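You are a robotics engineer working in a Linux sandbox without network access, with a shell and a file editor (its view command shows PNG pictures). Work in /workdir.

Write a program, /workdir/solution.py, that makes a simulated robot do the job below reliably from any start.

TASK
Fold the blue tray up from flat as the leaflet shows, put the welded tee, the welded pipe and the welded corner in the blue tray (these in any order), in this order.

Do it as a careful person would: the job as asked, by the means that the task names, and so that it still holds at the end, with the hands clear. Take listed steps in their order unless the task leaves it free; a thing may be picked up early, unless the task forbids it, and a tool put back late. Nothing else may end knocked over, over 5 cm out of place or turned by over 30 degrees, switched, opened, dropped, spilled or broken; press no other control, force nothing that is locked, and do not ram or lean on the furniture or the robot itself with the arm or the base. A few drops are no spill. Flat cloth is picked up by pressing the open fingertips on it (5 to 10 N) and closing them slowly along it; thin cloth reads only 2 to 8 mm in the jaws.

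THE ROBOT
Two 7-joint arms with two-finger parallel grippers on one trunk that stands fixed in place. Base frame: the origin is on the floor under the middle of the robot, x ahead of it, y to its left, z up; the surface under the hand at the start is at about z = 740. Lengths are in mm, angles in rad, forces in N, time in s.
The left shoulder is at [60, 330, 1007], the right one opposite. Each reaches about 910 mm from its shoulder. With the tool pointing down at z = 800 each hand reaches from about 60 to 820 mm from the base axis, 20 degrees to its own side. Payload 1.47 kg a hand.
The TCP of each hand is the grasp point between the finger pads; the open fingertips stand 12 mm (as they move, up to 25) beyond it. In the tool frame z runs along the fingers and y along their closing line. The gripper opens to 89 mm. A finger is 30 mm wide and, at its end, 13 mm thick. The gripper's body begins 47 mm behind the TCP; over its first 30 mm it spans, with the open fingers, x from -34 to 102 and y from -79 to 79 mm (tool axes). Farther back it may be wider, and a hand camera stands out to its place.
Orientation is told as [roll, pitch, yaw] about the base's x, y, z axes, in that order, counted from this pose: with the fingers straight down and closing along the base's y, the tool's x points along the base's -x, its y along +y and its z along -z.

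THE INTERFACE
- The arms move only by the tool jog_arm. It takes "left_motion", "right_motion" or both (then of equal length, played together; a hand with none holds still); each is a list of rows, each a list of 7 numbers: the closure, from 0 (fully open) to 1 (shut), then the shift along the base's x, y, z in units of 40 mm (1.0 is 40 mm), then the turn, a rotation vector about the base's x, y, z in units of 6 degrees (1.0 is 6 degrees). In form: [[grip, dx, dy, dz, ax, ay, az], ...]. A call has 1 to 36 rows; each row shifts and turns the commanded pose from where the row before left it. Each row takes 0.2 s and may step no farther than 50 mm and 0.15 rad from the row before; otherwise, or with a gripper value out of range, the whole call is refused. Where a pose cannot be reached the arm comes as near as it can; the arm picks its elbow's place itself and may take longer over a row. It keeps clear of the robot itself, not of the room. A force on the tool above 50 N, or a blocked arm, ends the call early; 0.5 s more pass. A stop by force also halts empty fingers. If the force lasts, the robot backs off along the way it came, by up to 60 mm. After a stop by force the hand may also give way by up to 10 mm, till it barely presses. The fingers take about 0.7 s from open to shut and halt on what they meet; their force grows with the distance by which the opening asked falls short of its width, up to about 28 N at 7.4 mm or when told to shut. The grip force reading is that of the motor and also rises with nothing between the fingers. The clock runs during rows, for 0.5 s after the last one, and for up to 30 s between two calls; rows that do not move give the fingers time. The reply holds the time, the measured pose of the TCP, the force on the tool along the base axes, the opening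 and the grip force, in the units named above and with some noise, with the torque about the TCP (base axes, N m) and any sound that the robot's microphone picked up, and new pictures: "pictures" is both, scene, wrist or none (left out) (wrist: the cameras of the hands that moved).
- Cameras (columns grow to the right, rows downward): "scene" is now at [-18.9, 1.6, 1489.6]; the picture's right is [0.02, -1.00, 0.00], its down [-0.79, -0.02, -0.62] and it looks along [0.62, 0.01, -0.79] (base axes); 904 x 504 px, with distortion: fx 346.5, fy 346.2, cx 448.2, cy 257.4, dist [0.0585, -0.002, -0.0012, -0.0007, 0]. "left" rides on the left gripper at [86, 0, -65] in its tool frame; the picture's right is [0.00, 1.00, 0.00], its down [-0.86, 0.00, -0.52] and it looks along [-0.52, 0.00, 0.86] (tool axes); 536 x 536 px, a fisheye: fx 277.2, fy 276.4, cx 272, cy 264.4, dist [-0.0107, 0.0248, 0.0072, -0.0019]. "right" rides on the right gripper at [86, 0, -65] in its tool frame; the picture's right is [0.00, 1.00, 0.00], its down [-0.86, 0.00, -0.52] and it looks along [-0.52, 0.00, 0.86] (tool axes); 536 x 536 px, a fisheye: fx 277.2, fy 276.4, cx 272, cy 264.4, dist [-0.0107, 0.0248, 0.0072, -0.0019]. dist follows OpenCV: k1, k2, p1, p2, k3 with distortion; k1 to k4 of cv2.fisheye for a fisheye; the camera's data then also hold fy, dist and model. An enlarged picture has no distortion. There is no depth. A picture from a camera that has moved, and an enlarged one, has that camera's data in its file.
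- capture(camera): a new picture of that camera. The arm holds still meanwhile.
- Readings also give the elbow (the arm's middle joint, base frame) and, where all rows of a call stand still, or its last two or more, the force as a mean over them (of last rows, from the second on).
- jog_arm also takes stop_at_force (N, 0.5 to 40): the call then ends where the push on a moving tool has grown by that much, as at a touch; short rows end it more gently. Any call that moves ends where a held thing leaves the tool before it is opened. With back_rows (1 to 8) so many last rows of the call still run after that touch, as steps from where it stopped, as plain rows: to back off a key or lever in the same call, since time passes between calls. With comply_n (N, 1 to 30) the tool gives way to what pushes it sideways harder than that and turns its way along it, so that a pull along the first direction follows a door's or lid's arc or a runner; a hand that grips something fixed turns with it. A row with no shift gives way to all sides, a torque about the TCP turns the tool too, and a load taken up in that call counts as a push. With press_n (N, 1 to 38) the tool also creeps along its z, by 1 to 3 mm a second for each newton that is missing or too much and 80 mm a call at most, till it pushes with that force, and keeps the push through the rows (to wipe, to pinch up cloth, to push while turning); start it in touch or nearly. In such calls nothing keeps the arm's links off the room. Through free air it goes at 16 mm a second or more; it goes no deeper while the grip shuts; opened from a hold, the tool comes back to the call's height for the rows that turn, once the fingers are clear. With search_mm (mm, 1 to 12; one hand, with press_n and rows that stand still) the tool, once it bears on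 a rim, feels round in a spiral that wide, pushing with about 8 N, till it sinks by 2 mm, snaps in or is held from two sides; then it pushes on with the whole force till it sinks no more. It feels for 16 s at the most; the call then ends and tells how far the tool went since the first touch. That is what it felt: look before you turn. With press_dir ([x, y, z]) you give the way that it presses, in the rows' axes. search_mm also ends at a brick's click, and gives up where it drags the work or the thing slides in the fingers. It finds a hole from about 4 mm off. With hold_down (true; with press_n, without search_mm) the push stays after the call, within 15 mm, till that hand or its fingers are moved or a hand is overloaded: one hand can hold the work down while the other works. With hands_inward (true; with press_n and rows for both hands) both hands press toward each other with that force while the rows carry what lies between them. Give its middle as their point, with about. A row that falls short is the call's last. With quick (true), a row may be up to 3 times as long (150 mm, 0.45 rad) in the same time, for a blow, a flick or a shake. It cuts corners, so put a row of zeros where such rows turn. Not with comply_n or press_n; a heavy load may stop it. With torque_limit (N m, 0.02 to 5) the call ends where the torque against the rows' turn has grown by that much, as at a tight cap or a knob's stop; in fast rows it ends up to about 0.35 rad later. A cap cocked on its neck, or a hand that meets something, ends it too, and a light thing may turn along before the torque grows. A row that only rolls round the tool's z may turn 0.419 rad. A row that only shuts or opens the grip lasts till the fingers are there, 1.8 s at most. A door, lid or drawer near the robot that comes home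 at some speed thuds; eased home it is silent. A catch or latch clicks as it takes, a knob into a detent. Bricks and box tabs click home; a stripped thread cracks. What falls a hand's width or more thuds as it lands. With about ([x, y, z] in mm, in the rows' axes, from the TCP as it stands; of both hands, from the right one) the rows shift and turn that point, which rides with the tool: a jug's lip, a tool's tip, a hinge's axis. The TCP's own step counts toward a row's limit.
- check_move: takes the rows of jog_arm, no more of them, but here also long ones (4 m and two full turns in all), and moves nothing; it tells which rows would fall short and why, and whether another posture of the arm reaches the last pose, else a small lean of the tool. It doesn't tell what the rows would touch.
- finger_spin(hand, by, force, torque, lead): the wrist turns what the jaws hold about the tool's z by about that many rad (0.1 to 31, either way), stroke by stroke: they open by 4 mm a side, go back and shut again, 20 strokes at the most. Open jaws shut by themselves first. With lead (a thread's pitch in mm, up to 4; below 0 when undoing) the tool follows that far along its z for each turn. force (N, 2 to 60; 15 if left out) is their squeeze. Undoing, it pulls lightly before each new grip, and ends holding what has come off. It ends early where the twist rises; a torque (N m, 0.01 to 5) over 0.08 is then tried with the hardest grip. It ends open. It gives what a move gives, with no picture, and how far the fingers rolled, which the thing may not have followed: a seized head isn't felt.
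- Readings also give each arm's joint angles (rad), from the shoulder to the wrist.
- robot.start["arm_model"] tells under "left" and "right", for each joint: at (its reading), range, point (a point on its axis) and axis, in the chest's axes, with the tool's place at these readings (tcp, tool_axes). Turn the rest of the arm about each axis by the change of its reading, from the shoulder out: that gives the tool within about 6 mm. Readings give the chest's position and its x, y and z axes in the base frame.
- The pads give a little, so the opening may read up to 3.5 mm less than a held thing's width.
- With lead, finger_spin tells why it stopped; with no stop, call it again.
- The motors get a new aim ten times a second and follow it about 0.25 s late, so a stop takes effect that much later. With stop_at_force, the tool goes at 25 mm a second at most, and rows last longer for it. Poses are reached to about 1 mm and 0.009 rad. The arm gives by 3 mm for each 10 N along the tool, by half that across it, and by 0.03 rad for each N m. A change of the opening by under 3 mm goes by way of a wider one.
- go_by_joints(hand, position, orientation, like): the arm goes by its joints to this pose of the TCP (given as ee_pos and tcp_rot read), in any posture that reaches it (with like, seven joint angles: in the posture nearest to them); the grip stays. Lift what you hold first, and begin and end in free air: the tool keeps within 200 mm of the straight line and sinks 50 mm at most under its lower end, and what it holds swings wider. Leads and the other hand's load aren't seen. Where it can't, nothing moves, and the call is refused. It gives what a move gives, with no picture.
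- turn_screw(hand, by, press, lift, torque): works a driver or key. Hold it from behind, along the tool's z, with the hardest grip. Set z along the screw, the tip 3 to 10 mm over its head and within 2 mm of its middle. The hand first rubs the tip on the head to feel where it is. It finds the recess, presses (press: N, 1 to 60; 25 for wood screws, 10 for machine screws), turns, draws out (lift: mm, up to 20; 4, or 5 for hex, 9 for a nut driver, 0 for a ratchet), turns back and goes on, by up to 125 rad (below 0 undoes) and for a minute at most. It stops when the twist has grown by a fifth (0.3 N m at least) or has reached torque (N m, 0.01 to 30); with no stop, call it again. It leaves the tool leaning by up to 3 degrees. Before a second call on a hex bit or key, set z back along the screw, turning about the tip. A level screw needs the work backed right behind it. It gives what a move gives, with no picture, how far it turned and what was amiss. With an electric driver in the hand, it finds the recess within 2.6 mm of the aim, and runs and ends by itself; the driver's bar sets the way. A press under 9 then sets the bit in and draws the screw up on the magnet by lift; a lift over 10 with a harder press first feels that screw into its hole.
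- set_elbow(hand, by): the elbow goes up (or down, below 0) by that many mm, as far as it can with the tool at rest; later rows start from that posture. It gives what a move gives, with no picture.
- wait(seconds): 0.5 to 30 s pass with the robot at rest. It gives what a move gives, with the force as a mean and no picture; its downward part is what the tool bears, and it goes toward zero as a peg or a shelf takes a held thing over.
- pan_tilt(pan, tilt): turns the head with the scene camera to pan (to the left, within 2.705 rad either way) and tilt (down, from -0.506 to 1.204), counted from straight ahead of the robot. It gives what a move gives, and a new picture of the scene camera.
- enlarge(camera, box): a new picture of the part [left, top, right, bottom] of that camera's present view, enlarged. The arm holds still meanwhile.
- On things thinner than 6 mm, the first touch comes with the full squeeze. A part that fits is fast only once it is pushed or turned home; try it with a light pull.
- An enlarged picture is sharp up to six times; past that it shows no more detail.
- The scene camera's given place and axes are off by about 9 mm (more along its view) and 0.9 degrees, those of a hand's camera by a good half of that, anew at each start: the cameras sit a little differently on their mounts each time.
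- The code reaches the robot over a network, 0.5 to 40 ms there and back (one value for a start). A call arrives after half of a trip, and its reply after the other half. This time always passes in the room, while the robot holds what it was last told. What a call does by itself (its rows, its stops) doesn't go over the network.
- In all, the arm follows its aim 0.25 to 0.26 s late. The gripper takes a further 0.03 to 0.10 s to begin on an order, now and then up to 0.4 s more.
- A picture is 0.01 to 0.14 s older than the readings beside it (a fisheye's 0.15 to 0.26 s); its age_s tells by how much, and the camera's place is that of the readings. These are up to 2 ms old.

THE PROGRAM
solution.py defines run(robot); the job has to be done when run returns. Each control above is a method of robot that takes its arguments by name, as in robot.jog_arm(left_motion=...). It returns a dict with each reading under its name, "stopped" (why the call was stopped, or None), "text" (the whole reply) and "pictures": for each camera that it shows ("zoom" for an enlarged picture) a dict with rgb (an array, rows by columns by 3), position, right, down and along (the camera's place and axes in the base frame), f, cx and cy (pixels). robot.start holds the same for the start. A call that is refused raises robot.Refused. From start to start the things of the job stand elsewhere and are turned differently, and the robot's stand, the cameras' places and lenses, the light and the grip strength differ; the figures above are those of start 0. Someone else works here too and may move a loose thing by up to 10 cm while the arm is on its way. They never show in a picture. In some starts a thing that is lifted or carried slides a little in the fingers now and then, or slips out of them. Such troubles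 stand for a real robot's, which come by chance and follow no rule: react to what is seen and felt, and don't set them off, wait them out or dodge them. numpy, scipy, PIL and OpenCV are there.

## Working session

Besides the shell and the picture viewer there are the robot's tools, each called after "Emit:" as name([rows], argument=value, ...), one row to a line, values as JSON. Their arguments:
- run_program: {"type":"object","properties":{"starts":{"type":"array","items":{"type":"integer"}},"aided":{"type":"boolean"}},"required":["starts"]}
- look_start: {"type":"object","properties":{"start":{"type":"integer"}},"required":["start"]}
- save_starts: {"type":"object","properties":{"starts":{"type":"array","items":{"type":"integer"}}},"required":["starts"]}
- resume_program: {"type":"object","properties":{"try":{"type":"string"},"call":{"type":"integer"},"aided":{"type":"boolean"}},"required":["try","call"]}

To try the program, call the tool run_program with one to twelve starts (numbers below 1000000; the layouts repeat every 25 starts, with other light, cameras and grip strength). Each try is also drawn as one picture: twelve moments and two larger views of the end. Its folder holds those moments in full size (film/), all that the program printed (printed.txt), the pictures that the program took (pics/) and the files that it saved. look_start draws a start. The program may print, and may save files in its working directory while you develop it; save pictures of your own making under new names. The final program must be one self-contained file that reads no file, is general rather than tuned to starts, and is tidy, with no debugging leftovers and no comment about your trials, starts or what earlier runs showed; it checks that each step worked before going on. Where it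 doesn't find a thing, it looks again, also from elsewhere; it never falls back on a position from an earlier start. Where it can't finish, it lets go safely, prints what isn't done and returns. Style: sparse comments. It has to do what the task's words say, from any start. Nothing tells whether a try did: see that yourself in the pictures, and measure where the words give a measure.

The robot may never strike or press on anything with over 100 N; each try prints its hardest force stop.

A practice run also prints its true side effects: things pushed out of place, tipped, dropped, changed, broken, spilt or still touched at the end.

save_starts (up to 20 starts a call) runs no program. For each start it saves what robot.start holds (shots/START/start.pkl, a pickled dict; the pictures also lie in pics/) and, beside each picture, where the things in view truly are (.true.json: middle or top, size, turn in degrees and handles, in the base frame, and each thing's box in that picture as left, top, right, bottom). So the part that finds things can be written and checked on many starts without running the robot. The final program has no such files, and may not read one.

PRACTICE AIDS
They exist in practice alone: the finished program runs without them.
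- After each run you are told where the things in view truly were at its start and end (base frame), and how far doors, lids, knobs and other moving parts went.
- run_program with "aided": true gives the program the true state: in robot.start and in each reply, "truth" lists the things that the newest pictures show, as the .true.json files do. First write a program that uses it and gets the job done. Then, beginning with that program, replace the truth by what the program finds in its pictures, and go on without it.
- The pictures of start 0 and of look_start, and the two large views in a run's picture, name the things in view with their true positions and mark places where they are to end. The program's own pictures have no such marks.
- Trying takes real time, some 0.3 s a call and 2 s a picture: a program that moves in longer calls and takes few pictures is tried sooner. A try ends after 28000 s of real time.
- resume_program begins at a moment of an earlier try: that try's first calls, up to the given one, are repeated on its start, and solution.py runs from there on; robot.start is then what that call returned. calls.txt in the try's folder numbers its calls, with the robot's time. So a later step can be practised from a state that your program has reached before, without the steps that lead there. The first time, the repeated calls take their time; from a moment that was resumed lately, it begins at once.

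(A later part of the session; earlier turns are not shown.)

```bash
cd /workdir; ls; ls dev; wc -l dev/*.py; cat dev/mk.sh; cat dev/lib0.py
```

```text
__pycache__
dev
pics
runs
shots
solution.py
start0
arms.py
clear.py
e1.py
e10.py
e11.py
e12.py
e13.py
e14.py
e15.py
e16.py
e17.py
e18.py
e19.py
e2.py
e20.py
e21.py
e3.py
e4.py
e5.py
e6.py
e7.py
e8.py
e9.py
ends.py
kin.py
lib0.py
mk.sh
mont.py
pair.py
steps.py
top.py
   15 dev/arms.py
   20 dev/clear.py
   25 dev/e1.py
    7 dev/e10.py
   21 dev/e11.py
   16 dev/e12.py
    7 dev/e13.py
    3 dev/e14.py
   14 dev/e15.py
   17 dev/e16.py
   26 dev/e17.py
    9 dev/e18.py
   16 dev/e19.py
   30 dev/e2.py
    5 dev/e20.py
    5 dev/e21.py
   12 dev/e3.py
   27 dev/e4.py
   29 dev/e5.py
   24 dev/e6.py
   21 dev/e7.py
   28 dev/e8.py
   22 dev/e9.py
   53 dev/ends.py
   28 dev/kin.py
  112 dev/lib0.py
   11 dev/mont.py
  164 dev/pair.py
   42 dev/steps.py
   19 dev/top.py
  828 total
#!/bin/bash
cd /workdir/dev; cat "$@" > /workdir/solution.py; python3 -m py_compile /workdir/solution.py
import numpy as np, cv2, pickle, time
from scipy.spatial.transform import Rotation as Rot
np.set_printoptions(precision=1, suppress=True, linewidth=200)
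R0 = np.diag([-1.0, 1.0, -1.0])
HANDS = ('left', 'right')
def rv(v): return Rot.from_rotvec(np.asarray(v, float)).as_matrix()
def rx(d): return rv([np.radians(d), 0, 0])
def ry(d): return rv([0, np.radians(d), 0])
def rz(d): return rv([0, 0, np.radians(d)])
def logr(R): return Rot.from_matrix(R).as_rotvec()
def A(*a): return np.array(a, float)
class Rig:
    def __init__(s, robot):
        s.robot = robot; s.r = robot.start; s.T = {}
        s.grip = {h: float(np.clip(1 - s.r[h + '_gripper_width'] / 89, 0, 1)) for h in HANDS}
        s.take(s.r); s.cmd={}
        for h in HANDS: s.sync(h)
        s.camtool={}
        for h in HANDS:
            c=s.r.get('pictures',{}).get(h)
            if c is None: c=s.cap(h)['pictures'][h]
            R=s.rot(h); c={k:v for k,v in c.items() if k!='rgb'}
            c.update(position=R.T@(c['position']-s.pos(h)),right=R.T@c['right'],down=R.T@c['down'],along=R.T@c['along']); s.camtool[h]=c
    def sync(s, h): s.cmd[h] = (s.pos(h), s.rot(h))
    def take(s, r):
        s.r = {**s.r, **r}
        for t in r.get('truth', []) or []: s.T[t['name'].replace('blue tray ', '')] = t
        if r.get('stopped'): (None if 'left the tool' in r['stopped'] else print('   STOP', r['stopped'][:150]))
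        for l in r['text'].split('\n'):
            if not l.startswith(('left_','right_','clock','chest','head','left joints','right joints','stopped in','stops so far')) and 'clock' in r and 'left_ee_pos' in r: print('  >', l[:230])
        return r
    def pos(s, h): return np.array(s.r[h + '_ee_pos'], float)
    def rot(s, h): return Rot.from_euler('xyz', s.r[h + '_tcp_rot']).as_matrix() @ R0
    def force(s, h): return np.array(s.r[h + '_contact_force'], float)
    def rows(s, h, way, step, turn):
        (p, R), g = s.cmd[h], s.grip[h]
        out = []
        for w in way:
            q = p if w[0] is None else np.asarray(w[0], float)
            Q = R if len(w) < 2 or w[1] is None else w[1]
            g = g if len(w) < 3 or w[2] is None else w[2]
            st = step if len(w) < 4 else w[3]
            d, a = q - p, logr(Q @ R.T)
            n = max(1, int(np.ceil(max(np.linalg.norm(d) / st, np.linalg.norm(a) / turn))))
            out += [[g, *(d / n / 40), *(np.degrees(a) / n / 6)]] * n
            p, R = q, Q
        s.grip[h] = g; s.cmd[h] = (p, R)
        return [[float(x) for x in r] for r in out]
    def go(s, left=None, right=None, step=40, turn=0.14, **kw):
        m = {h: s.rows(h, w, step, turn) for h, w in (('left', left), ('right', right)) if w}
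        n = max(len(v) for v in m.values()); goal=dict(s.cmd)
        for h, v in m.items(): v += [[s.grip[h], 0, 0, 0, 0, 0, 0]] * (n - len(v))
        pics = kw.pop('pictures', None)
        for i in range(0, n, 36):
            k = dict(kw)
            if pics and i + 36 >= n: k['pictures'] = pics
            r = s.take(s.robot.jog_arm(**{h + '_motion': v[i:i + 36] for h, v in m.items()}, **k))
            if 'out of reach' in r['text'] and not r['stopped']:
                for h in m:
                    if h+' hand out of reach' in r['text']: s.sync(h)
            if r['stopped']:
                for h in m: s.sync(h)
                if 'left the tool' in r['stopped'] and 'press_n' not in kw: return s.go(**{h:[(*goal[h],s.grip[h])] for h in m},step=step,turn=turn,**kw)
                break
        return r
    def mv(s, h, *way, **kw): return s.go(**{h: list(way)}, **kw)
    def say(s, h, tag=''):
        print(tag, h[0], 'p', s.pos(h), 'rpy', np.degrees(s.r[h + '_tcp_rot']), 'F', s.force(h), 'w', s.r[h + '_gripper_width'], 't', s.r['clock'])
    def angles(s, tag=''):
        ab = lambda n: ''.join(w[0] for w in n.split()).upper()
        old=s.__dict__.setdefault('old',{}); new={ab(n):round(t['now']) for n,t in sorted(s.T.items()) if 'now' in t}; ch={k:v for k,v in new.items() if abs(v-old.get(k,0))>1}; old.update(ch)
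        print(tag, ' '.join(f"{k}={v}" for k,v in ch.items()), '%d %d %d/%d'%(*s.T['blue tray']['centre'][:2], s.T['blue tray']['yaw'], s.T['blue tray']['tilt']))
    def cap(s, c='scene'): return s.take(s.robot.capture(camera=c))
    def zoom_at(s, P, half=60, cam='scene'):
        c = s.cap(cam)['pictures'][cam]
        u, v = project(c, np.array([P], float))[0]
        H, W = c['rgb'].shape[:2]; hv = half * H / W
        u = np.clip(u, half, W - half); v = np.clip(v, hv, H - hv)
        return s.take(s.robot.enlarge(camera=cam, box=[int(u - half), int(v - hv), int(u + half), int(v + hv)]))
def project(c, P):
    M = np.array([c['right'], c['down'], c['along']])
    X = (P - c['position']) @ M.T
    d = c.get('dist'); fy = c.get('fy', c['f'])
    if c.get('model') == 'fisheye':
        r = np.hypot(X[:, 0], X[:, 1]) + 1e-9; th = np.arctan2(r, X[:, 2])
        k = th * (1 + d[0] * th**2 + d[1] * th**4 + d[2] * th**6 + d[3] * th**8) / r
        x, y = X[:, 0] * k, X[:, 1] * k
    else:
        x, y = X[:, 0] / X[:, 2], X[:, 1] / X[:, 2]
        if d is not None:
            r2 = x * x + y * y; k = 1 + d[0] * r2 + d[1] * r2**2 + d[4] * r2**3
            x, y = x * k + 2 * d[2] * x * y + d[3] * (r2 + 2 * x * x), y * k + d[2] * (r2 + 2 * y * y) + 2 * d[3] * x * y
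    return np.c_[c['f'] * x + c['cx'], fy * y + c['cy']]

def tiplen(g): return float(np.interp(g,[0,.125,.25,.375,.5,.75,1],[12.4,16.3,19.5,22,23.9,25.3,24.5]))
def pad(P, R, g, side):
    """TCP that puts the inner tip edge of finger `side` (tool y sign; 0: middle) at P"""
    return np.asarray(P,float) - R @ A(0, side*44.5*(1-g), tiplen(g))
class Tray:
    def __init__(s, g):
        t=g.T['blue tray']; s.a=(t['yaw']-90+90)%180-90; s.R=rz(s.a); s.c=A(*t['centre'][:2],740)
    def __call__(s,x,y,z): return s.c+s.R@A(x,y,z)
def look(g,tag,zoom=False,half=110):
    if zoom: g.zoom_at(A(*g.T['blue tray']['centre'])+A(0,0,30),half)
    else: g.cap()
    g.angles(tag)
def tipzoom(g,h,side,half=45):
    p=g.pos(h)+g.rot(h)@A(0,side*g.r[h+'_gripper_width']/2,tiplen(1-g.r[h+'_gripper_width']/89))
    c=dict(g.camtool[h]); R=g.rot(h)
    c.update(position=g.pos(h)+R@c['position'],right=R@c['right'],down=R@c['down'],along=R@c['along'])
    u,v=project(c,p[None])[0]; u=np.clip(u,half,536-half); v=np.clip(v,half,536-half)
    return g.take(g.robot.enlarge(camera=h,box=[int(u-half),int(v-half),int(u+half),int(v+half)]))
```

```bash
cd /workdir; cat dev/clear.py dev/pair.py
```

```text
BOXES=[((-29,29),(-50,50),(-100,-47)),((-38,38),(-50,50),(-215,-100)),((-8,8),(-81,81),(-100,-36)),((68,104),(-16,16),(-104,-60)),((25,70),(-6,6),(-130,-90)),((-67,-30),(-22,22),(-145,-95)),((-15,15),(-14,14),(-47,24.5))]
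_B=np.array(BOXES,float)
_P=np.vstack([np.array(np.meshgrid(*[np.linspace(a,b,max(2,int((b-a)/12)+1)) for a,b in bx])).reshape(3,-1).T for bx in BOXES])
def gap(a,b):
    X=((_P@a[1].T+a[0])-b[0])@b[1]
    d=np.maximum(np.maximum(_B[None,:,:,0]-X[:,None],X[:,None]-_B[None,:,:,1]),0)
    return np.linalg.norm(d,axis=2).min()
_jog=Rig.go
def _go(s,left=None,right=None,**kw):
    p={h:list(s.cmd[h]) for h in HANDS}; keep=dict(s.cmd),dict(s.grip)
    m={h:s.rows(h,w,kw.get('step',40),kw.get('turn',.14)) for h,w in (('left',left),('right',right)) if w}
    s.cmd,s.grip=keep; worst=1e9
    for i in range(max(len(v) for v in m.values())):
        for h,v in m.items():
            if i<len(v): p[h]=[p[h][0]+40*np.array(v[i][1:4]),rv(np.radians(6*np.array(v[i][4:])))@p[h][1]]
        if np.linalg.norm(p['left'][0]-p['right'][0])<330: worst=min(worst,gap(p['left'],p['right']))
    if worst<15: print('   !! hand gap %.0f'%worst)
    if worst<3: raise RuntimeError('hands would meet')
    return _jog(s,left=left,right=right,**kw)
Rig.go=_go
STILL=[(None,)]
OTHER={'left':'right','right':'left'}
sn=lambda a: np.sin(np.radians(a)); cs=lambda a: np.cos(np.radians(a))
UP=A(0,0,1)
JC=A(.5,.74,1.66,2.08,5.5,1.77,0)*1e-6
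def give(g,h,F):
    m=ARM[h]; q=g.r[h+'_joint angles']; R=np.eye(3); t=np.zeros(3); js=[]
    for p,a,a0,a1 in zip(m['point'],m['axis'],m['at'],q):
        p=R@p+t; a=R@a; js.append((p,a)); Q=rv(a*(a1-a0)); R=Q@R; t=Q@(t-p)+p
    z=R@np.array(m['tool_axes'][2]); tip=R@m['tcp']+t+24*z
    J=np.array([np.cross(a,tip-p) for p,a in js]).T
    return (J@np.diag(JC)@J.T+.16*np.outer(z,z)+.04*np.eye(3))@F
class Pair:
    """both hands facing each other across the tray; ax=0: across the short axis, 1: along the long one"""
    def __init__(s,g,t,ax):
        s.g=g; s.t=t; s.ax=ax; s.z0={h:0. for h in HANDS}; s.sg={'right':-1,'left':1}
        s.u={h:t.R[:,ax]*s.sg[h] for h in HANDS}
        s.B={h:t.R@rz(0 if ax==0 else 90*s.sg[h])@R0 for h in HANDS}
        s.b={h:A(0,0) for h in HANDS}
    def R(s,h,lean,side=0): return rv(-s.u[h]*np.radians(side))@rv(np.cross(UP,s.u[h])*np.radians(lean))@s.B[h]
    def off(s,h): return A(-15*np.sign(s.B[h][:,0]@s.u[h]),0,24.5)
    def pose(s,h,x,z,lean=1,S=0,V=0,side=0):
        R=s.R(h,lean,side)
        return s.t.c+s.u[h]*x+UP*(z+s.z0[h])-R@s.off(h)-give(s.g,h,s.u[h]*S+UP*V),R,1
    def go(s,*way,**kw): return s.g.go(**{h:[s.pose(h,*w) for w in way] for h in HANDS},**kw)
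    def at(s,h):
        d=s.g.pos(h)+s.g.rot(h)@s.off(h)-s.t.c
        return d@s.u[h],d[2]-s.z0[h]
    def F(s,h): f=s.g.force(h); return f@s.u[h],f[2]
    def txt(s): return ' | '.join('%s %.0f %.1f F %.1f %.1f'%(h[0],*s.at(h),*s.F(h)) for h in HANDS)
    def log(s,tag,pic=0):
        if pic: s.g.zoom_at(s.t(0,0,40),120)
        else: s.g.cap('right'); s.g.cap('left')
        s.g.angles(f"{tag} {s.txt()} |")
    def land(s,x):
        s.go((x,8)); z={h:-.5 for h in HANDS}
        for i in range(6):
            s.g.go(**{h:[s.pose(h,x,z[h],1,0,3)]*4 for h in HANDS},step=5)
            up=[h for h in HANDS if s.F(h)[1]<2]
            if not up: break
            for h in up: z[h]-=2.5
        for h in HANDS: s.z0[h]+=s.at(h)[1]
    def track(s,x,z,S,V=0,tag=None):
        g=s.g
        g.go(**{h:[s.pose(h,x+s.b[h][0],z+s.b[h][1],1,S,V)]*3 for h in HANDS},step=4)
        a={h:s.at(h) for h in HANDS}; Sm=np.mean([s.F(h)[0] for h in HANDS]); mid=(a['left'][0]-a['right'][0])/2
        for h in HANDS:
            s.b[h][0]+= np.clip(((Sm-S)*.6-mid*s.sg[h])*.7,-3,3)
            if z>0: s.b[h][1]+=np.clip((z-a[h][1])*.7,-2,2)
        if tag is not None: s.log(tag)
def resync(g,*hs):
    g.go(**{h:STILL*2 for h in hs})
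    for h in hs: g.sync(h)
def drag(g,h,to,yaw=0,n=10):
    t=Tray(g); R=t.R@R0
    g.mv(h,(pad(t(0,0,80),R,0,0),R,0),(pad(t(0,0,8),R,0,0),))
    g.mv(h,(pad(t(0,0,1),R,0,0),),*STILL*3,step=4)
    for i in range(3):
        p=g.cmd[h][0]
        r=g.mv(h,*STILL*3,(A(*to,p[2]),rz(yaw)@R0),*STILL*2,step=10,turn=.05,press_n=n,press_dir=[0,0,-1])
        if not r['stopped']: break
    g.sync(h); g.mv(h,(g.cmd[h][0]+A(0,0,90),)); resync(g,h); look(g,'drag')
def lift_pair(p,hinge,S0,steps,verbose=False):
    g=p.g; e=hinge+63
    g.go(left=[p.pose('left',e+12,110)]); g.go(right=[p.pose('right',e+12,110)]); p.go((e+12,30)); resync(g,*HANDS); p.land(e+12)
    p.go((e+2,0,1,0,1.5),step=4)
    p.track(e,0,S0,1.5,0 if verbose else None); p.track(e,7,S0,0,1 if verbose else None)
    for th,S,V in steps:
        p.track(hinge+63*cs(th),63*sn(th)-th/15,S,V,tag=th if verbose or th==steps[-1][0] else None)
    x,z=hinge+63*cs(th),63*sn(th)
    p.go((x-1,z-4),(e+8,z-6),(e+10,2),step=6); look(g,'rel')
def over(p,w,top,fence,force=0):
    g=p.g; h=OTHER[w]
    def edge(th,S,drop): return p.pose(w,66.5+63*cs(th)+1.5*sn(th)-.65*S,63*sn(th)-drop,1,S,2,min(12,max(0,th-22)/3))
    def tip(th,rho,S,lean,V=0): return p.pose(w,68+rho*cs(th)-.65*S,1.5+rho*sn(th),lean,S,V,12)
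    g.mv(h,p.pose(h,*fence),step=10)
    g.mv(w,edge(11,0,10),step=6)
    g.mv(w,*[edge(*a) for a in ((14,9,11),(22,13,12),(32,11,13),(44,8,14),(56,6,15),(68,5,16),(80,4,16),(90,4,16))],step=4)
    g.mv(w,*[tip(th,47,4*sn(th),(th-90)*.3,-5*cs(th)) for th in np.linspace(97,top,6)],*STILL*2,step=4,turn=.06); p.log('top')
    if force: g.mv(w,tip(150,47,3,15,force),*STILL*2,step=2); p.log('forced')
    g.take(g.robot.wait(seconds=30))
    g.mv(w,*[tip(th,50,0,10) for th in (120,105,90)],p.pose(w,100,45,10,0,0,12),step=8)
def long_walls(g):
    t=Tray(g); p=Pair(g,t,0)
    lift_pair(p,66.5,12,((7,24,0),(14,24,1),(22,23,4),(31,18,5)))
    t.c[:2]=Tray(g).c[:2]
    over(p,'left',140,(128,1,1))
    g.cap('left'); t.c[:2]=Tray(g).c[:2]
    g.mv('left',p.pose('left',90,8,8,0,0,12))
    over(p,'right',140,(69,2,8,0,0,12),25)
    g.mv('left',p.pose('left',95,10,4,0,0,12))
    p.go((100,120,1,0,0,12)); look(g,'long')
def hold(g,h,t,y,n=20):
    R=t.R@R0
    g.mv(h,(pad(t(0,y,110),R,.2,0),R,.2),(pad(t(0,y,12),R,.2,0),)); resync(g,h)
    g.mv(h,(pad(t(0,y,3),R,.2,0),),(pad(t(0,y,3),R,.2,0)-give(g,h,UP*n),),*STILL*3,step=4); print('hold',g.force(h))
def ears(g,w,top=150):
    h=OTHER[w]; e=1 if w=='left' else -1
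    g.cap(); t=Tray(g); R=t.R@rx(-12*e)@R0
    g.go(**{w:[(pad(t(0,e*170,120),R,1,0),R,1)]}); hold(g,h,t,-e*90,16); resync(g,w)
    for s in (-1,1):
        def P(a,z=22,gap=0):
            n=15*abs(cs(a))+8*abs(sn(a))+1.5+gap
            return (pad(t(s*(66.5-45*sn(a)+n*cs(a)),e*(105+45*cs(a)+n*sn(a)),z),R,1,0),)
        g.mv(w,P(0,100,24),P(0,22,24))
        g.mv(w,*[P(a) for a in range(0,91,15)],step=8)
        g.mv(w,*[P(a) for a in np.linspace(102,top,6)],*STILL*2,step=8)
        g.mv(w,*[P(a) for a in (140,120,100,80,60)],P(55,22,5),step=10); g.mv(w,P(55,100,5))
    g.mv(h,(pad(t(0,-e*90,4),t.R@R0,.2,0),),step=5); g.mv(h,(pad(t(0,-e*90,120),t.R@R0,.2,0),)); resync(g,h); look(g,'ears',1)
def ends_lift(g):
    g.cap(); t=Tray(g); p=Pair(g,t,1)
    lift_pair(p,176,9,((7,14,0),(14,14,1),(24,13,2),(35,13,5),(47,12,8)))
    p.go((250,130))
def grip_wall(g,h):
    g.cap(); t=Tray(g); e=1 if h=='left' else -1
    R=t.R@rx(-e*8)@rz(90*e)@R0
    g.mv(h,(t(68,e*58,140),R,.5)); resync(g,h)
    g.mv(h,(t(68,e*58,48),),(t(66.5,e*58,48),None,1),*STILL*4,step=20); look(g,'grip %.1f'%g.r[h+'_gripper_width'])
def let_go(g,h):
    g.mv(h,(None,None,.55),*STILL*3); g.mv(h,(g.cmd[h][0]+UP*100,))
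def nudge(g,w):
    g.cap(); t=Tray(g); e=1 if w=='left' else -1; R=t.R@rz(90*e)@R0
    P=lambda x,z: (pad(t(x,e*85,z),R,1,0),R,1)
    g.mv(w,P(-108,130),P(-108,45)); g.mv(w,P(-73,45),P(-90,45),step=4); g.mv(w,P(-108,45),P(-108,130)); look(g,'nudge')
def end_up(g,w):
    g.cap(); t=Tray(g); p=Pair(g,t,1)
    def tip(ga,drop,S,lean=1): return p.pose(w,108+121*cs(ga),121*sn(ga)-drop,lean,S)
    g.mv(w,p.pose(w,252,130),p.pose(w,252,20)); resync(g,w); g.mv(w,p.pose(w,250,1),p.pose(w,238,1),step=6)
    for seg in (((8,12,3),(15,14,4),(22,16,4)),((30,20,3),(40,24,3)),((50,28,2.5),(60,30,2,5),(72,30,2,10)),((84,28,2,15),(95,26,2,20),(105,25,2,25))):
        g.mv(w,*[tip(*a) for a in seg],*STILL*2,step=6,turn=.06); g.cap(w); g.angles(f'{seg[-1][0]} {g.force(w)}')
    g.mv(w,p.pose(w,150,100,20),p.pose(w,200,100,10),p.pose(w,215,150,1),step=15); look(g,'rest',1)
def roll(g,h):
    g.cap(); t=Tray(g); e=1 if h=='left' else -1
    def pose(u,z,w,lam,F=(0,0)):
        R=t.R@rx(-e*lam)@R0; c=1-w/89
        return pad(t(0,e*(108+u),z),R,c,-e)-give(g,h,t.R@A(0,e*F[0],F[1])),R,c
    def at(ph,th,lam,V,slack=0,d=38):
        b=th+np.interp(ph,(0,45,90),(20,35,90))
        u,z=63.5*cs(th)+7*cs(b)-d*cs(ph)-1.5*sn(ph),1.5+63.5*sn(th)+7*sn(b)-d*sn(ph)+1.5*cs(ph)
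        w=(1.5+z*cs(th)/sn(th)-u)/(cs(lam)+sn(lam)*cs(th)/sn(th))
        return pose(u,z,w+slack,lam,(0,V))
    def log(tag,pic=0):
        g.cap(h)
        if pic: g.zoom_at(t(0,e*60,40),80)
        g.angles(f"{tag} {g.force(h)} w {g.r[h+'_gripper_width']}")
    g.mv(h,pose(105,150,62,0),pose(105,75,62,30)); resync(g,h)
    g.mv(h,pose(45,85,62,30),pose(10,96,62,30),pose(-20,100,62,30,(2,1)),at(-30,90,30,3,14),*STILL*2,step=8); log(-30)
    g.mv(h,at(-15,90,30,4,12),at(0,89,30,4,4),*STILL*2,step=4); log(0,1)
    for a in ((10,85,27,4),(25,85,22,4),(40,85,15,3),(55,86,8,2),(70,88,3,1),(85,90,0,1)):
        g.mv(h,at(*a),*STILL*2,step=3,turn=.04); log(a[0],a[0] in (40,70))
        if np.linalg.norm(g.force(h))>25: break
    else:
        g.mv(h,(None,None,1),*STILL*4); log('shut',1)
    g.mv(h,(None,None,.5),*STILL*3); g.mv(h,(g.cmd[h][0]+UP*110,)); log('free',1)
LOG=[]
_go2=Rig.go
def _go3(s,**kw):
    r=_go2(s,**kw)
    if not r['stopped'] and 'press_n' not in kw:
        for h in HANDS:
            if kw.get(h): LOG.append(dict(h=h,cmd=s.cmd[h],pos=s.pos(h),rot=s.rot(h),F=s.force(h),T=np.array(s.r[h+'_torque']),q=np.array(s.r[h+'_joint angles']),t=s.r['clock']))
        pickle.dump((LOG,ARM,s.r['chest position'],s.r['chest axes']),open('log.pkl','wb'))
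    return r
Rig.go=_go3
```

```bash
cd /workdir; cat dev/ends.py | cut -c1-220; cat dev/e13.py dev/e15.py dev/e17.py
```

```text
ARM={'left': {'at': [0.68644, -0.26372, -0.24016, 1.9998, -0.06301, 1.39853, -2.67629], 'range': [[-3.05433, 3.05433], [-2.02458, 2.05949], [-3.05433, 3.05433], [-0.05236, 3.15905], [-3.05433, 3.05433], [-1.65806, 3.1066
def dirn(a): return A(cs(a),sn(a))
def pin(g,h,t,n=20,y=30,lean=24):
    e=1 if h=='left' else -1; R=t.R@rx(-e*lean)@R0
    P=lambda z: t(0,e*y,z)-R@A(0,e*8,24.5)
    g.mv(h,(P(130),R,1)); g.mv(h,(P(14),)); resync(g,h)
    g.mv(h,(P(3),),(P(3)-give(g,h,UP*n),),*STILL*3,step=4); print('pin',g.force(h))
    return P
def chain(th,al,d):
    return A(0,1.5)+63.5*dirn(th)+7*dirn(th+(al-th)*np.interp(al-th,(90,180),(.28,.5)))+d*dirn(al)
def brace(g,h,t):
    e=1 if h=='left' else -1; R=t.R@rx(-e*8)@rz(90*e)@R0
    P=lambda z,w,n=0: (pad(t(0,e*106,z+2),R,1-w/89,0)-give(g,h,UP*n),R,1-w/89)
    g.mv(h,P(130,89)); g.mv(h,P(75,89)); resync(g,h)
    g.mv(h,P(64,89,6),*STILL*2,step=4); look(g,f'touch {g.force(h)}')
    for z,w,n in ((63,84,8),(62,78,10),(61,72,12),(60,66,16)):
        g.mv(h,P(z,w,n),*STILL*3,step=4); look(g,f'brace {g.force(h)} {g.pos(h)[2]+tiplen(1-w/89)-740:.1f}',w==66)
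def roll(g,h,t,T=10):
    e=1 if h=='left' else -1
    def pose(u,z,w,lam,F=(0,0),psi=35):
        R=t.R@rx(-e*lam)@ry(-psi)@R0; c=1-w/89
        return pad(t(-2,e*(108+u),z),R,c,-e)-R@A(15,0,0)-give(g,h,t.R@A(0,e*F[0],F[1])),R,c
    def push(th,al,lam,S=3,psi=0):
        u,z=chain(th,al,60.5)+1.5*dirn(al-90)-11*dirn(max(al,90-lam))+T*dirn(-lam)
        return pose(u,max(z,1),62,lam,(S,0),psi)
    def at(th,al,lam,V=0,slack=0,d=38,psi=35):
        u,z=chain(th,al,d)+1.5*dirn(al-90)
        w=(1.5+z*cs(th)/sn(th)-u)/(cs(lam)+sn(lam)*cs(th)/sn(th))
        return pose(u,z,min(w+slack,62),lam,(0,V),psi)
    def log(tag,pic=0):
        g.cap(h)
        if pic: g.zoom_at(t(0,e*60,40),80)
        g.angles(f"{tag} z {g.pos(h)[2]-740:.1f} {g.force(h)} w {g.r[h+'_gripper_width']}")
    g.mv(h,pose(155,130,62,0,psi=0),pose(155,20,62,0,psi=0)); resync(g,h)
    g.mv(h,pose(153,1,62,0,psi=0),push(0,12,0,0),push(0,20,0,5),push(0,30,0,5),push(0,42,0,4),push(0,55,0),push(1,70,0),*STILL*2,step=6); log(70)
    g.mv(h,push(10,80,0,3,6),push(20,90,3,3,12),push(35,106,10,3,20),*STILL*2,step=6,turn=.08); log(106)
    g.mv(h,push(50,122,18,2,28),push(65,139,25,2,35),push(74,150,30,1,35),at(82,165,30,1,8,39),*STILL*2,step=6,turn=.08); log(165,1)
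    for a in ((84,180,30,2,2),(85,192,27,3),(85,205,22,4),(85,220,15,3),(86,235,8,2),(88,250,3,1,0,40),(90,262,0,1,0,42)):
        g.mv(h,at(*a),*STILL*2,step=3,turn=.04); log(a[1],a[1] in (205,))
        if np.linalg.norm(g.force(h))>25: break
    else:
        P=lambda z,w,n=0: pose(-3.5-w/2,z,w,0,(0,n))
        g.mv(h,P(22,11),*STILL*3,step=3); log('w11',1)
        for z in (16,12,9,6,3,0,-3,-6):
            g.mv(h,P(z,11),*STILL*2,step=2); log(z)
            if g.force(h)[2]>30: break
        g.mv(h,(None,None,1),*STILL*4); log('shut',1)
    g.mv(h,(g.cmd[h][0]+UP*5,),(None,None,.5),*STILL*3); g.mv(h,(g.cmd[h][0]+UP*110,)); log('free',1)
def tuck(g,w,t,y=70,to=93):
    e=1 if w=='left' else -1; R=t.R@rx(-e*10)@R0
    for s in (1,-1):
        P=lambda a,z=48: (pad(t(s*(68+15+60*cs(a)),e*y,z),R,1,0),R,1)
        g.mv(w,P(55,110),P(55)); g.mv(w,P(to),*STILL,step=6); g.mv(w,P(75),step=2); g.mv(w,P(60),P(60,110)); look(g,'tuck')
def run(robot):
    g = Rig(robot); g.cap('left')
    drag(g,'left',(490,50))
    long_walls(g)
    g.mv('right',(A(420,-150,900),)); ears(g,'left'); ears(g,'right')
    ends_lift(g)
    grip_wall(g,'right'); nudge(g,'left'); end_up(g,'left'); roll(g,'left')
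def run(robot):
    g = Rig(robot); g.cap(); t=Tray(g); look(g,'start'); h='left'; e=1
    def log(tag,pic=0):
        g.cap(h)
        if pic: g.zoom_at(t(0,e*100,40),50)
        g.angles(f"{tag} z {g.pos(h)[2]-740:.1f} {g.force(h)} w {g.r[h+'_gripper_width']} {g.r[h+'_grasp_force']}")
    g.mv(h,(None,None,1-6/89),*STILL*4); log('pinch')
    for i in range(12):
        r=g.mv(h,(g.cmd[h][0]-UP*2.5,),*STILL*2,step=2); log(i)
        if g.force(h)[2]>36 or r['stopped']: break
    log('pressed',1)
    g.mv(h,(None,None,1),*STILL*4); log('shut')
    g.mv(h,(None,None,.8),*STILL*3); log('open')
    g.mv(h,(g.cmd[h][0]+UP*20,),(None,None,.5),*STILL*3); g.mv(h,(g.cmd[h][0]+UP*110,)); log('free',1)
def carry(g,goal,pull):
    g.cap(); t=Tray(g); a0=t.a
    ax=0 if abs(a0)>35 else 1
    be=(a0 if ax==0 else a0+90)%180
    e=129.5 if ax==0 else 239
    S=15 if ax==0 else 9
    p=Pair(g,t,ax); c0=t.c.copy()
    off=rz(be)@A(0,40,0) if ax==0 else A(0,0,0)
    def put(c,turn):
        t.c=c+rz(turn)@off
        for h in HANDS:
            p.u[h]=rz(be+turn)@A(p.sg[h],0,0); p.B[h]=rz(be+turn-(180 if h=='right' else 0))@R0
    put(c0,0)
    p.go((e+14,110)); p.go((e+14,20)); resync(g,*HANDS); p.land(e+14)
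    p.go((e+2,0,1,0,1.5),step=4)
    for i in range(3): p.track(e,0,S,2); print(p.txt())
    c1=c0-A(pull,0,0); n=int(pull/25)+1; m=int(max(abs(a0)/12,np.linalg.norm(goal-c1[:2])/40))+1
    for c,turn in [(c0+(c1-c0)*f,0) for f in np.linspace(0,1,n+1)[1:]]+[(c1+(A(*goal,740)-c1)*f,-a0*f) for f in np.linspace(0,1,m+1)[1:]]:
        put(c,turn)
        g.go(**{h:[p.pose(h,e+p.b[h][0],0,1,S,2)] for h in HANDS},step=6,turn=.04)
        p.track(e,0,S,2); g.cap('left'); g.cap('right'); g.angles(f'{c[:2]} {a0+turn:.0f} {p.txt()} {g.force("left")} {g.force("right")}')
    p.go((e+10,2),step=5); p.go((e+10,120)); look(g,'done')
def run(robot):
    g = Rig(robot); g.cap(); t=Tray(g)
    far=t.c[0]+max(239*abs(sn(t.a))+63*abs(cs(t.a)),150*abs(sn(t.a))+130*abs(cs(t.a)))
    carry(g,A(520,t.c[1]*.6),max(20,far-710))
```

```bash
cd /workdir; ls shots/1 shots/1/pics; python3 -c "
import json
d=json.load(open('shots/1/pics/000_scene.true.json'))
print(d.keys())
for t in d['things']: print(t)
print({k:v for k,v in d.items() if k!='things'})
"; cat dev/e21.py; cat dev/kin.py; cat dev/mont.py; cat dev/top.py
```

```text
shots/1:
pics
start.pkl

shots/1/pics:
000_left.json
000_left.png
000_left.true.json
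000_right.json
000_right.png
000_right.true.json
000_scene.json
000_scene.png
000_scene.true.json
dict_keys(['time_s', 'things'])
{'name': 'blue tray', 'centre': [490.0, -21.0, 741.0], 'size': [216.0, 133.0, 3.0], 'yaw': 111.0, 'tilt': 0, 'foot_top_z': [740.0, 743.0], 'box': [431, 233, 528, 293]}
{'name': 'welded tee', 'centre': [536.0, 366.0, 758.0], 'size': [56.0, 40.0, 36.0], 'yaw': -142.0, 'tilt': 0, 'foot_top_z': [740.0, 776.0], 'box': [324, 223, 347, 249]}
{'name': 'blue tray inside', 'top': [486.0, -22.0, 743.0], 'size': [172.0, 106.0], 'yaw': 111.0}
{'name': 'welded pipe', 'centre': [636.0, -309.0, 760.0], 'size': [33.0, 33.0, 40.0], 'yaw': 87.0, 'tilt': 0, 'foot_top_z': [740.0, 780.0], 'box': [579, 211, 597, 229]}
{'name': 'welded corner', 'centre': [560.0, -297.0, 758.0], 'size': [40.0, 40.0, 36.0], 'yaw': 6.0, 'tilt': 0, 'foot_top_z': [740.0, 776.0], 'box': [579, 232, 599, 253]}
{'name': 'blue tray right wall top', 'centre': [427.0, 142.0, 741.0], 'moves': 'turns', 'axis': [0.93, 0.36, 0.0], 'pivot': [428.0, 139.0, 741.0], 'now': 0.0, 'shut_open': [90.0, 0.0], 'box': [405, 257, 420, 300]}
{'name': 'blue tray right inner wall', 'centre': [414.0, 174.0, 741.0], 'handles': [[406.0, 196.0, 741.0]], 'moves': 'turns', 'axis': [0.93, 0.36, 0.0], 'pivot': [426.0, 145.0, 741.0], 'now': 0.0, 'shut_open': [90.0, 0.0], 'box': [382, 258, 416, 305]}
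{'name': 'blue tray right outer wall', 'centre': [439.0, 110.0, 741.0], 'moves': 'turns', 'axis': [0.93, 0.36, 0.0], 'pivot': [451.0, 80.0, 741.0], 'now': 0.0, 'shut_open': [90.0, 0.0], 'box': [407, 251, 445, 300]}
{'name': 'blue tray right front ear', 'centre': [531.0, 140.0, 741.0], 'handles': [[519.0, 161.0, 741.0]], 'moves': 'turns', 'axis': [0.93, 0.36, 0.0], 'pivot': [544.0, 113.0, 741.0], 'now': 0.0, 'shut_open': [90.0, 0.0], 'box': [405, 234, 432, 255]}
{'name': 'blue tray right back ear', 'centre': [351.0, 70.0, 741.0], 'handles': [[346.0, 94.0, 741.0]], 'moves': 'turns', 'axis': [0.93, 0.36, 0.0], 'pivot': [360.0, 41.0, 741.0], 'now': 0.0, 'shut_open': [90.0, 0.0], 'box': [422, 294, 454, 318]}
{'name': 'blue tray left back ear', 'centre': [448.0, -181.0, 741.0], 'handles': [[461.0, -203.0, 741.0]], 'moves': 'turns', 'axis': [-0.93, -0.36, 0.0], 'pivot': [436.0, -154.0, 741.0], 'now': 0.0, 'shut_open': [90.0, 0.0], 'box': [528, 268, 558, 292]}
{'name': 'blue tray front wall', 'centre': [581.0, 15.0, 741.0], 'moves': 'turns', 'axis': [0.36, -0.93, 0.0], 'pivot': [552.0, 3.0, 741.0], 'now': 0.0, 'shut_open': [90.0, 0.0], 'box': [426, 217, 507, 250]}
{'name': 'blue tray left wall top', 'centre': [553.0, -184.0, 741.0], 'moves': 'turns', 'axis': [-0.93, -0.36, 0.0], 'pivot': [552.0, -181.0, 741.0], 'now': 0.0, 'shut_open': [90.0, 0.0], 'box': [530, 228, 554, 265]}
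{'name': 'blue tray back wall', 'centre': [398.0, -56.0, 741.0], 'moves': 'turns', 'axis': [-0.36, 0.93, 0.0], 'pivot': [428.0, -45.0, 741.0], 'now': 0.0, 'shut_open': [90.0, 0.0], 'box': [447, 272, 538, 316]}
{'name': 'blue tray left inner wall', 'centre': [565.0, -216.0, 741.0], 'handles': [[574.0, -238.0, 741.0]], 'moves': 'turns', 'axis': [-0.93, -0.36, 0.0], 'pivot': [554.0, -187.0, 741.0], 'now': 0.0, 'shut_open': [90.0, 0.0], 'box': [533, 224, 575, 265]}
{'name': 'blue tray left outer wall', 'centre': [540.0, -151.0, 741.0], 'moves': 'turns', 'axis': [-0.93, -0.36, 0.0], 'pivot': [529.0, -122.0, 741.0], 'now': 0.0, 'shut_open': [90.0, 0.0], 'box': [509, 227, 552, 272]}
{'time_s': 0.0}
def run(robot):
    g = Rig(robot)
    g.go(left=[(A(430,400,950),R0)],right=[(A(400,-400,950),R0)]); c=g.zoom_at(A(620,50,740),200)['pictures']['zoom']; topview(c,'top.png')
    for n,v in g.T.items():
        if v.get('centre',[0])[0]>660: print(n,v['centre'],v.get('now'),v.get('pivot'),v.get('handles'),v.get('yaw'))
import numpy as np, pickle, sys
from scipy.spatial.transform import Rotation as Rot
np.set_printoptions(precision=3,suppress=True,linewidth=200)
def fk(m,q,cp,ca):
    ca=np.array(ca,float).T
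    P=np.array(m['point'],float); Ax=np.array(m['axis'],float); R=np.eye(3); t=np.zeros(3); ps=[];ax=[]
    for i in range(7):
        p=R@P[i]+t; a=R@Ax[i]; a/=np.linalg.norm(a); ps.append(p); ax.append(a)
        Q=Rot.from_rotvec(a*(q[i]-m['at'][i])).as_matrix(); R=Q@R; t=Q@(t-p)+p
    tcp=R@np.array(m['tcp'])+t; ps=np.array(ps)@ca.T+cp; ax=np.array(ax)@ca.T; tcp=ca@tcp+cp
    J=np.vstack([np.cross(ax,tcp-ps).T/1000,ax.T])
    return tcp,ca@R@np.array(m['tool_axes']).T,J,ps
if __name__=='__main__':
    X=[];Y=[];D=[]
    for f in sys.argv[1:]:
        L,am,cp,ca=pickle.load(open(f,'rb'))
        for e in L:
            tcp,R,J,ps=fk(am[e['h']],e['q'],np.array(cp),ca)
            d=e['pos']-e['cmd'][0]; w=np.r_[e['F'],e['T']]
            a=Rot.from_matrix(e['rot']@e['cmd'][1].T).as_rotvec()
            if np.linalg.norm(e['F'])>4 and e['t']>9 and np.linalg.norm(d)<1.3*np.linalg.norm(e['F']):
                tau=J.T@w; z=e['rot'][:,2]
                cols=[np.r_[J[:3,i]*tau[i]*1000,J[3:,i]*tau[i]*100] for i in range(7)]
                cols+=[np.r_[z*(z@e['F']),0,0,0],np.r_[e['F']-z*(z@e['F']),0,0,0],np.r_[0,0,0,e['T']*100]]
                X.append(np.array(cols).T); Y.append(np.r_[d,a*100]); D.append((e['h'],e['F'],e['T'],tcp-e['pos']))
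    from scipy.optimize import nnls
    k,_=nnls(np.vstack(X),np.hstack(Y)); print(k*1000)
    for x,y,d in list(zip(X,Y,D))[::3]: print(d[0][0],d[1].round(1),d[2].round(2),'d',y.round(1),'res',(y-x@k).round(1),'fk',d[3].round(1))
import sys,glob,cv2,numpy as np
# usage: mont.py cols width files...
cols=int(sys.argv[1]); w=int(sys.argv[2]); fs=sys.argv[3:]
ims=[]
for f in fs:
    im=cv2.imread(f); im=cv2.resize(im,(w,int(im.shape[0]*w/im.shape[1])),interpolation=cv2.INTER_AREA)
    cv2.putText(im,f.split('/')[-1][:-4],(3,14),0,0.45,(0,255,255),1); ims.append(im)
h=max(i.shape[0] for i in ims)
ims=[np.pad(i,((0,h-i.shape[0]),(0,0),(0,0))) for i in ims]
while len(ims)%cols: ims.append(ims[0]*0)
cv2.imwrite('/workdir/pics/m.png',np.vstack([np.hstack(ims[i:i+cols]) for i in range(0,len(ims),cols)]))
import sys,pickle,json,glob
exec(open('/workdir/dev/lib0.py').read())
ims=[]
for s in range(12):
    d=pickle.load(open(f'/workdir/shots/{s}/start.pkl','rb')); c=d['pictures']['scene']
    xs=np.arange(1000,280,-2.6); ys=np.arange(680,-680,-2.6)
    X,Y=np.meshgrid(xs,ys,indexing='ij'); uv=project(c,np.c_[X.ravel(),Y.ravel(),np.full(X.size,741)]).astype('f4').reshape(*X.shape,2)
    im=cv2.remap(c['rgb'],uv[...,0],uv[...,1],cv2.INTER_CUBIC)
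    P=lambda x,y:(int((680-y)/2.6),int((1000-x)/2.6))
    for x in (400,500,600,700): cv2.line(im,P(x,680),P(x,640),(255,255,0),1); cv2.putText(im,str(x),P(x,640),0,.35,(255,255,0))
    T={t['name']:t for t in json.load(open(glob.glob(f'/workdir/shots/{s}/pics/*scene.true.json')[0]))['things']}
    line=[s,np.round(d['head pan, tilt'],2)]
    for n,t in T.items():
        if n.startswith('welded'): cv2.circle(im,P(*t['centre'][:2]),12,(255,0,0),1)
        if n.startswith('welded') or n=='blue tray': line+=[n.split()[1],[int(v) for v in t['centre']],int(t['yaw'])]
    print(*line)
    cv2.rectangle(im,P(505+130,50+165),P(505-130,50-165),(0,255,0),1); cv2.rectangle(im,P(505+66,50+290),P(505-66,50-290),(0,255,0),1)
    cv2.putText(im,str(s),(5,20),0,.7,(255,255,0),2); ims.append(im)
cv2.imwrite('/workdir/pics/m.png',np.vstack([np.hstack(ims[i:i+3]) for i in range(0,12,3)])[...,::-1])
```

```bash
cd /workdir; python3 dev/mont.py 3 1800 shots/{0,1,2,3,4,5,6,7,8,9,10,11}/pics/000_scene.png
```

```text
(no output)
```

View /workdir/pics/m.png

```text
read_image /workdir/pics/m.png failed: ret.returncode=1, ret.stderr=b'convert: the picture is 5400x4012 pixels; each side may be at most 4096\n'
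```

```bash
cd /workdir; python3 dev/top.py
```

```text
0 [0.  0.9] tray [618, -36, 743] 74 tee [564, 298, 758] 31 pipe [548, -401, 760] -156 corner [609, -439, 758] -97
1 [0.1 0.9] tray [490, -21, 741] 111 tee [536, 366, 758] -142 pipe [636, -309, 760] 87 corner [560, -297, 758] 6
2 [-0.2  0.9] tray [664, 166, 741] -86 tee [454, 110, 758] 80 pipe [439, -338, 760] -121 corner [540, -497, 758] -152
3 [-0.2  0.9] tray [519, -134, 742] -4 tee [482, 81, 758] -62 pipe [589, -378, 760] -43 corner [481, -468, 758] -128
4 [0.1 0.9] tray [575, 10, 743] 139 tee [548, 291, 758] 26 pipe [502, -254, 760] 11 corner [681, -272, 758] -160
5 [-0.2  0.9] tray [489, -87, 741] 101 tee [577, 295, 758] 6 pipe [373, -415, 760] -38 corner [615, -352, 758] -101
6 [0.1 0.9] tray [556, 55, 741] -80 tee [615, 410, 758] -4 pipe [709, -259, 760] -1 corner [825, -222, 758] 88
7 [0.  0.9] tray [565, 71, 741] -92 tee [566, 444, 758] -146 pipe [515, -297, 760] 98 corner [431, -246, 758] -140
8 [-0.2  0.8] tray [591, 93, 747] 152 tee [625, 297, 758] -92 pipe [433, -477, 760] 106 corner [765, -255, 758] 69
9 [0.3 0.9] tray [564, 167, 742] -134 tee [512, 396, 758] -21 pipe [649, -130, 760] -80 corner [604, -58, 758] -148
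10 [0.1 0.9] tray [578, 138, 741] -104 tee [518, 382, 758] -28 pipe [634, -127, 760] -81 corner [664, -217, 758] -113
11 [0.2 0.9] tray [574, 167, 741] 61 tee [449, 365, 758] 39 pipe [635, -192, 760] -94 corner [433, -64, 758] 144
```

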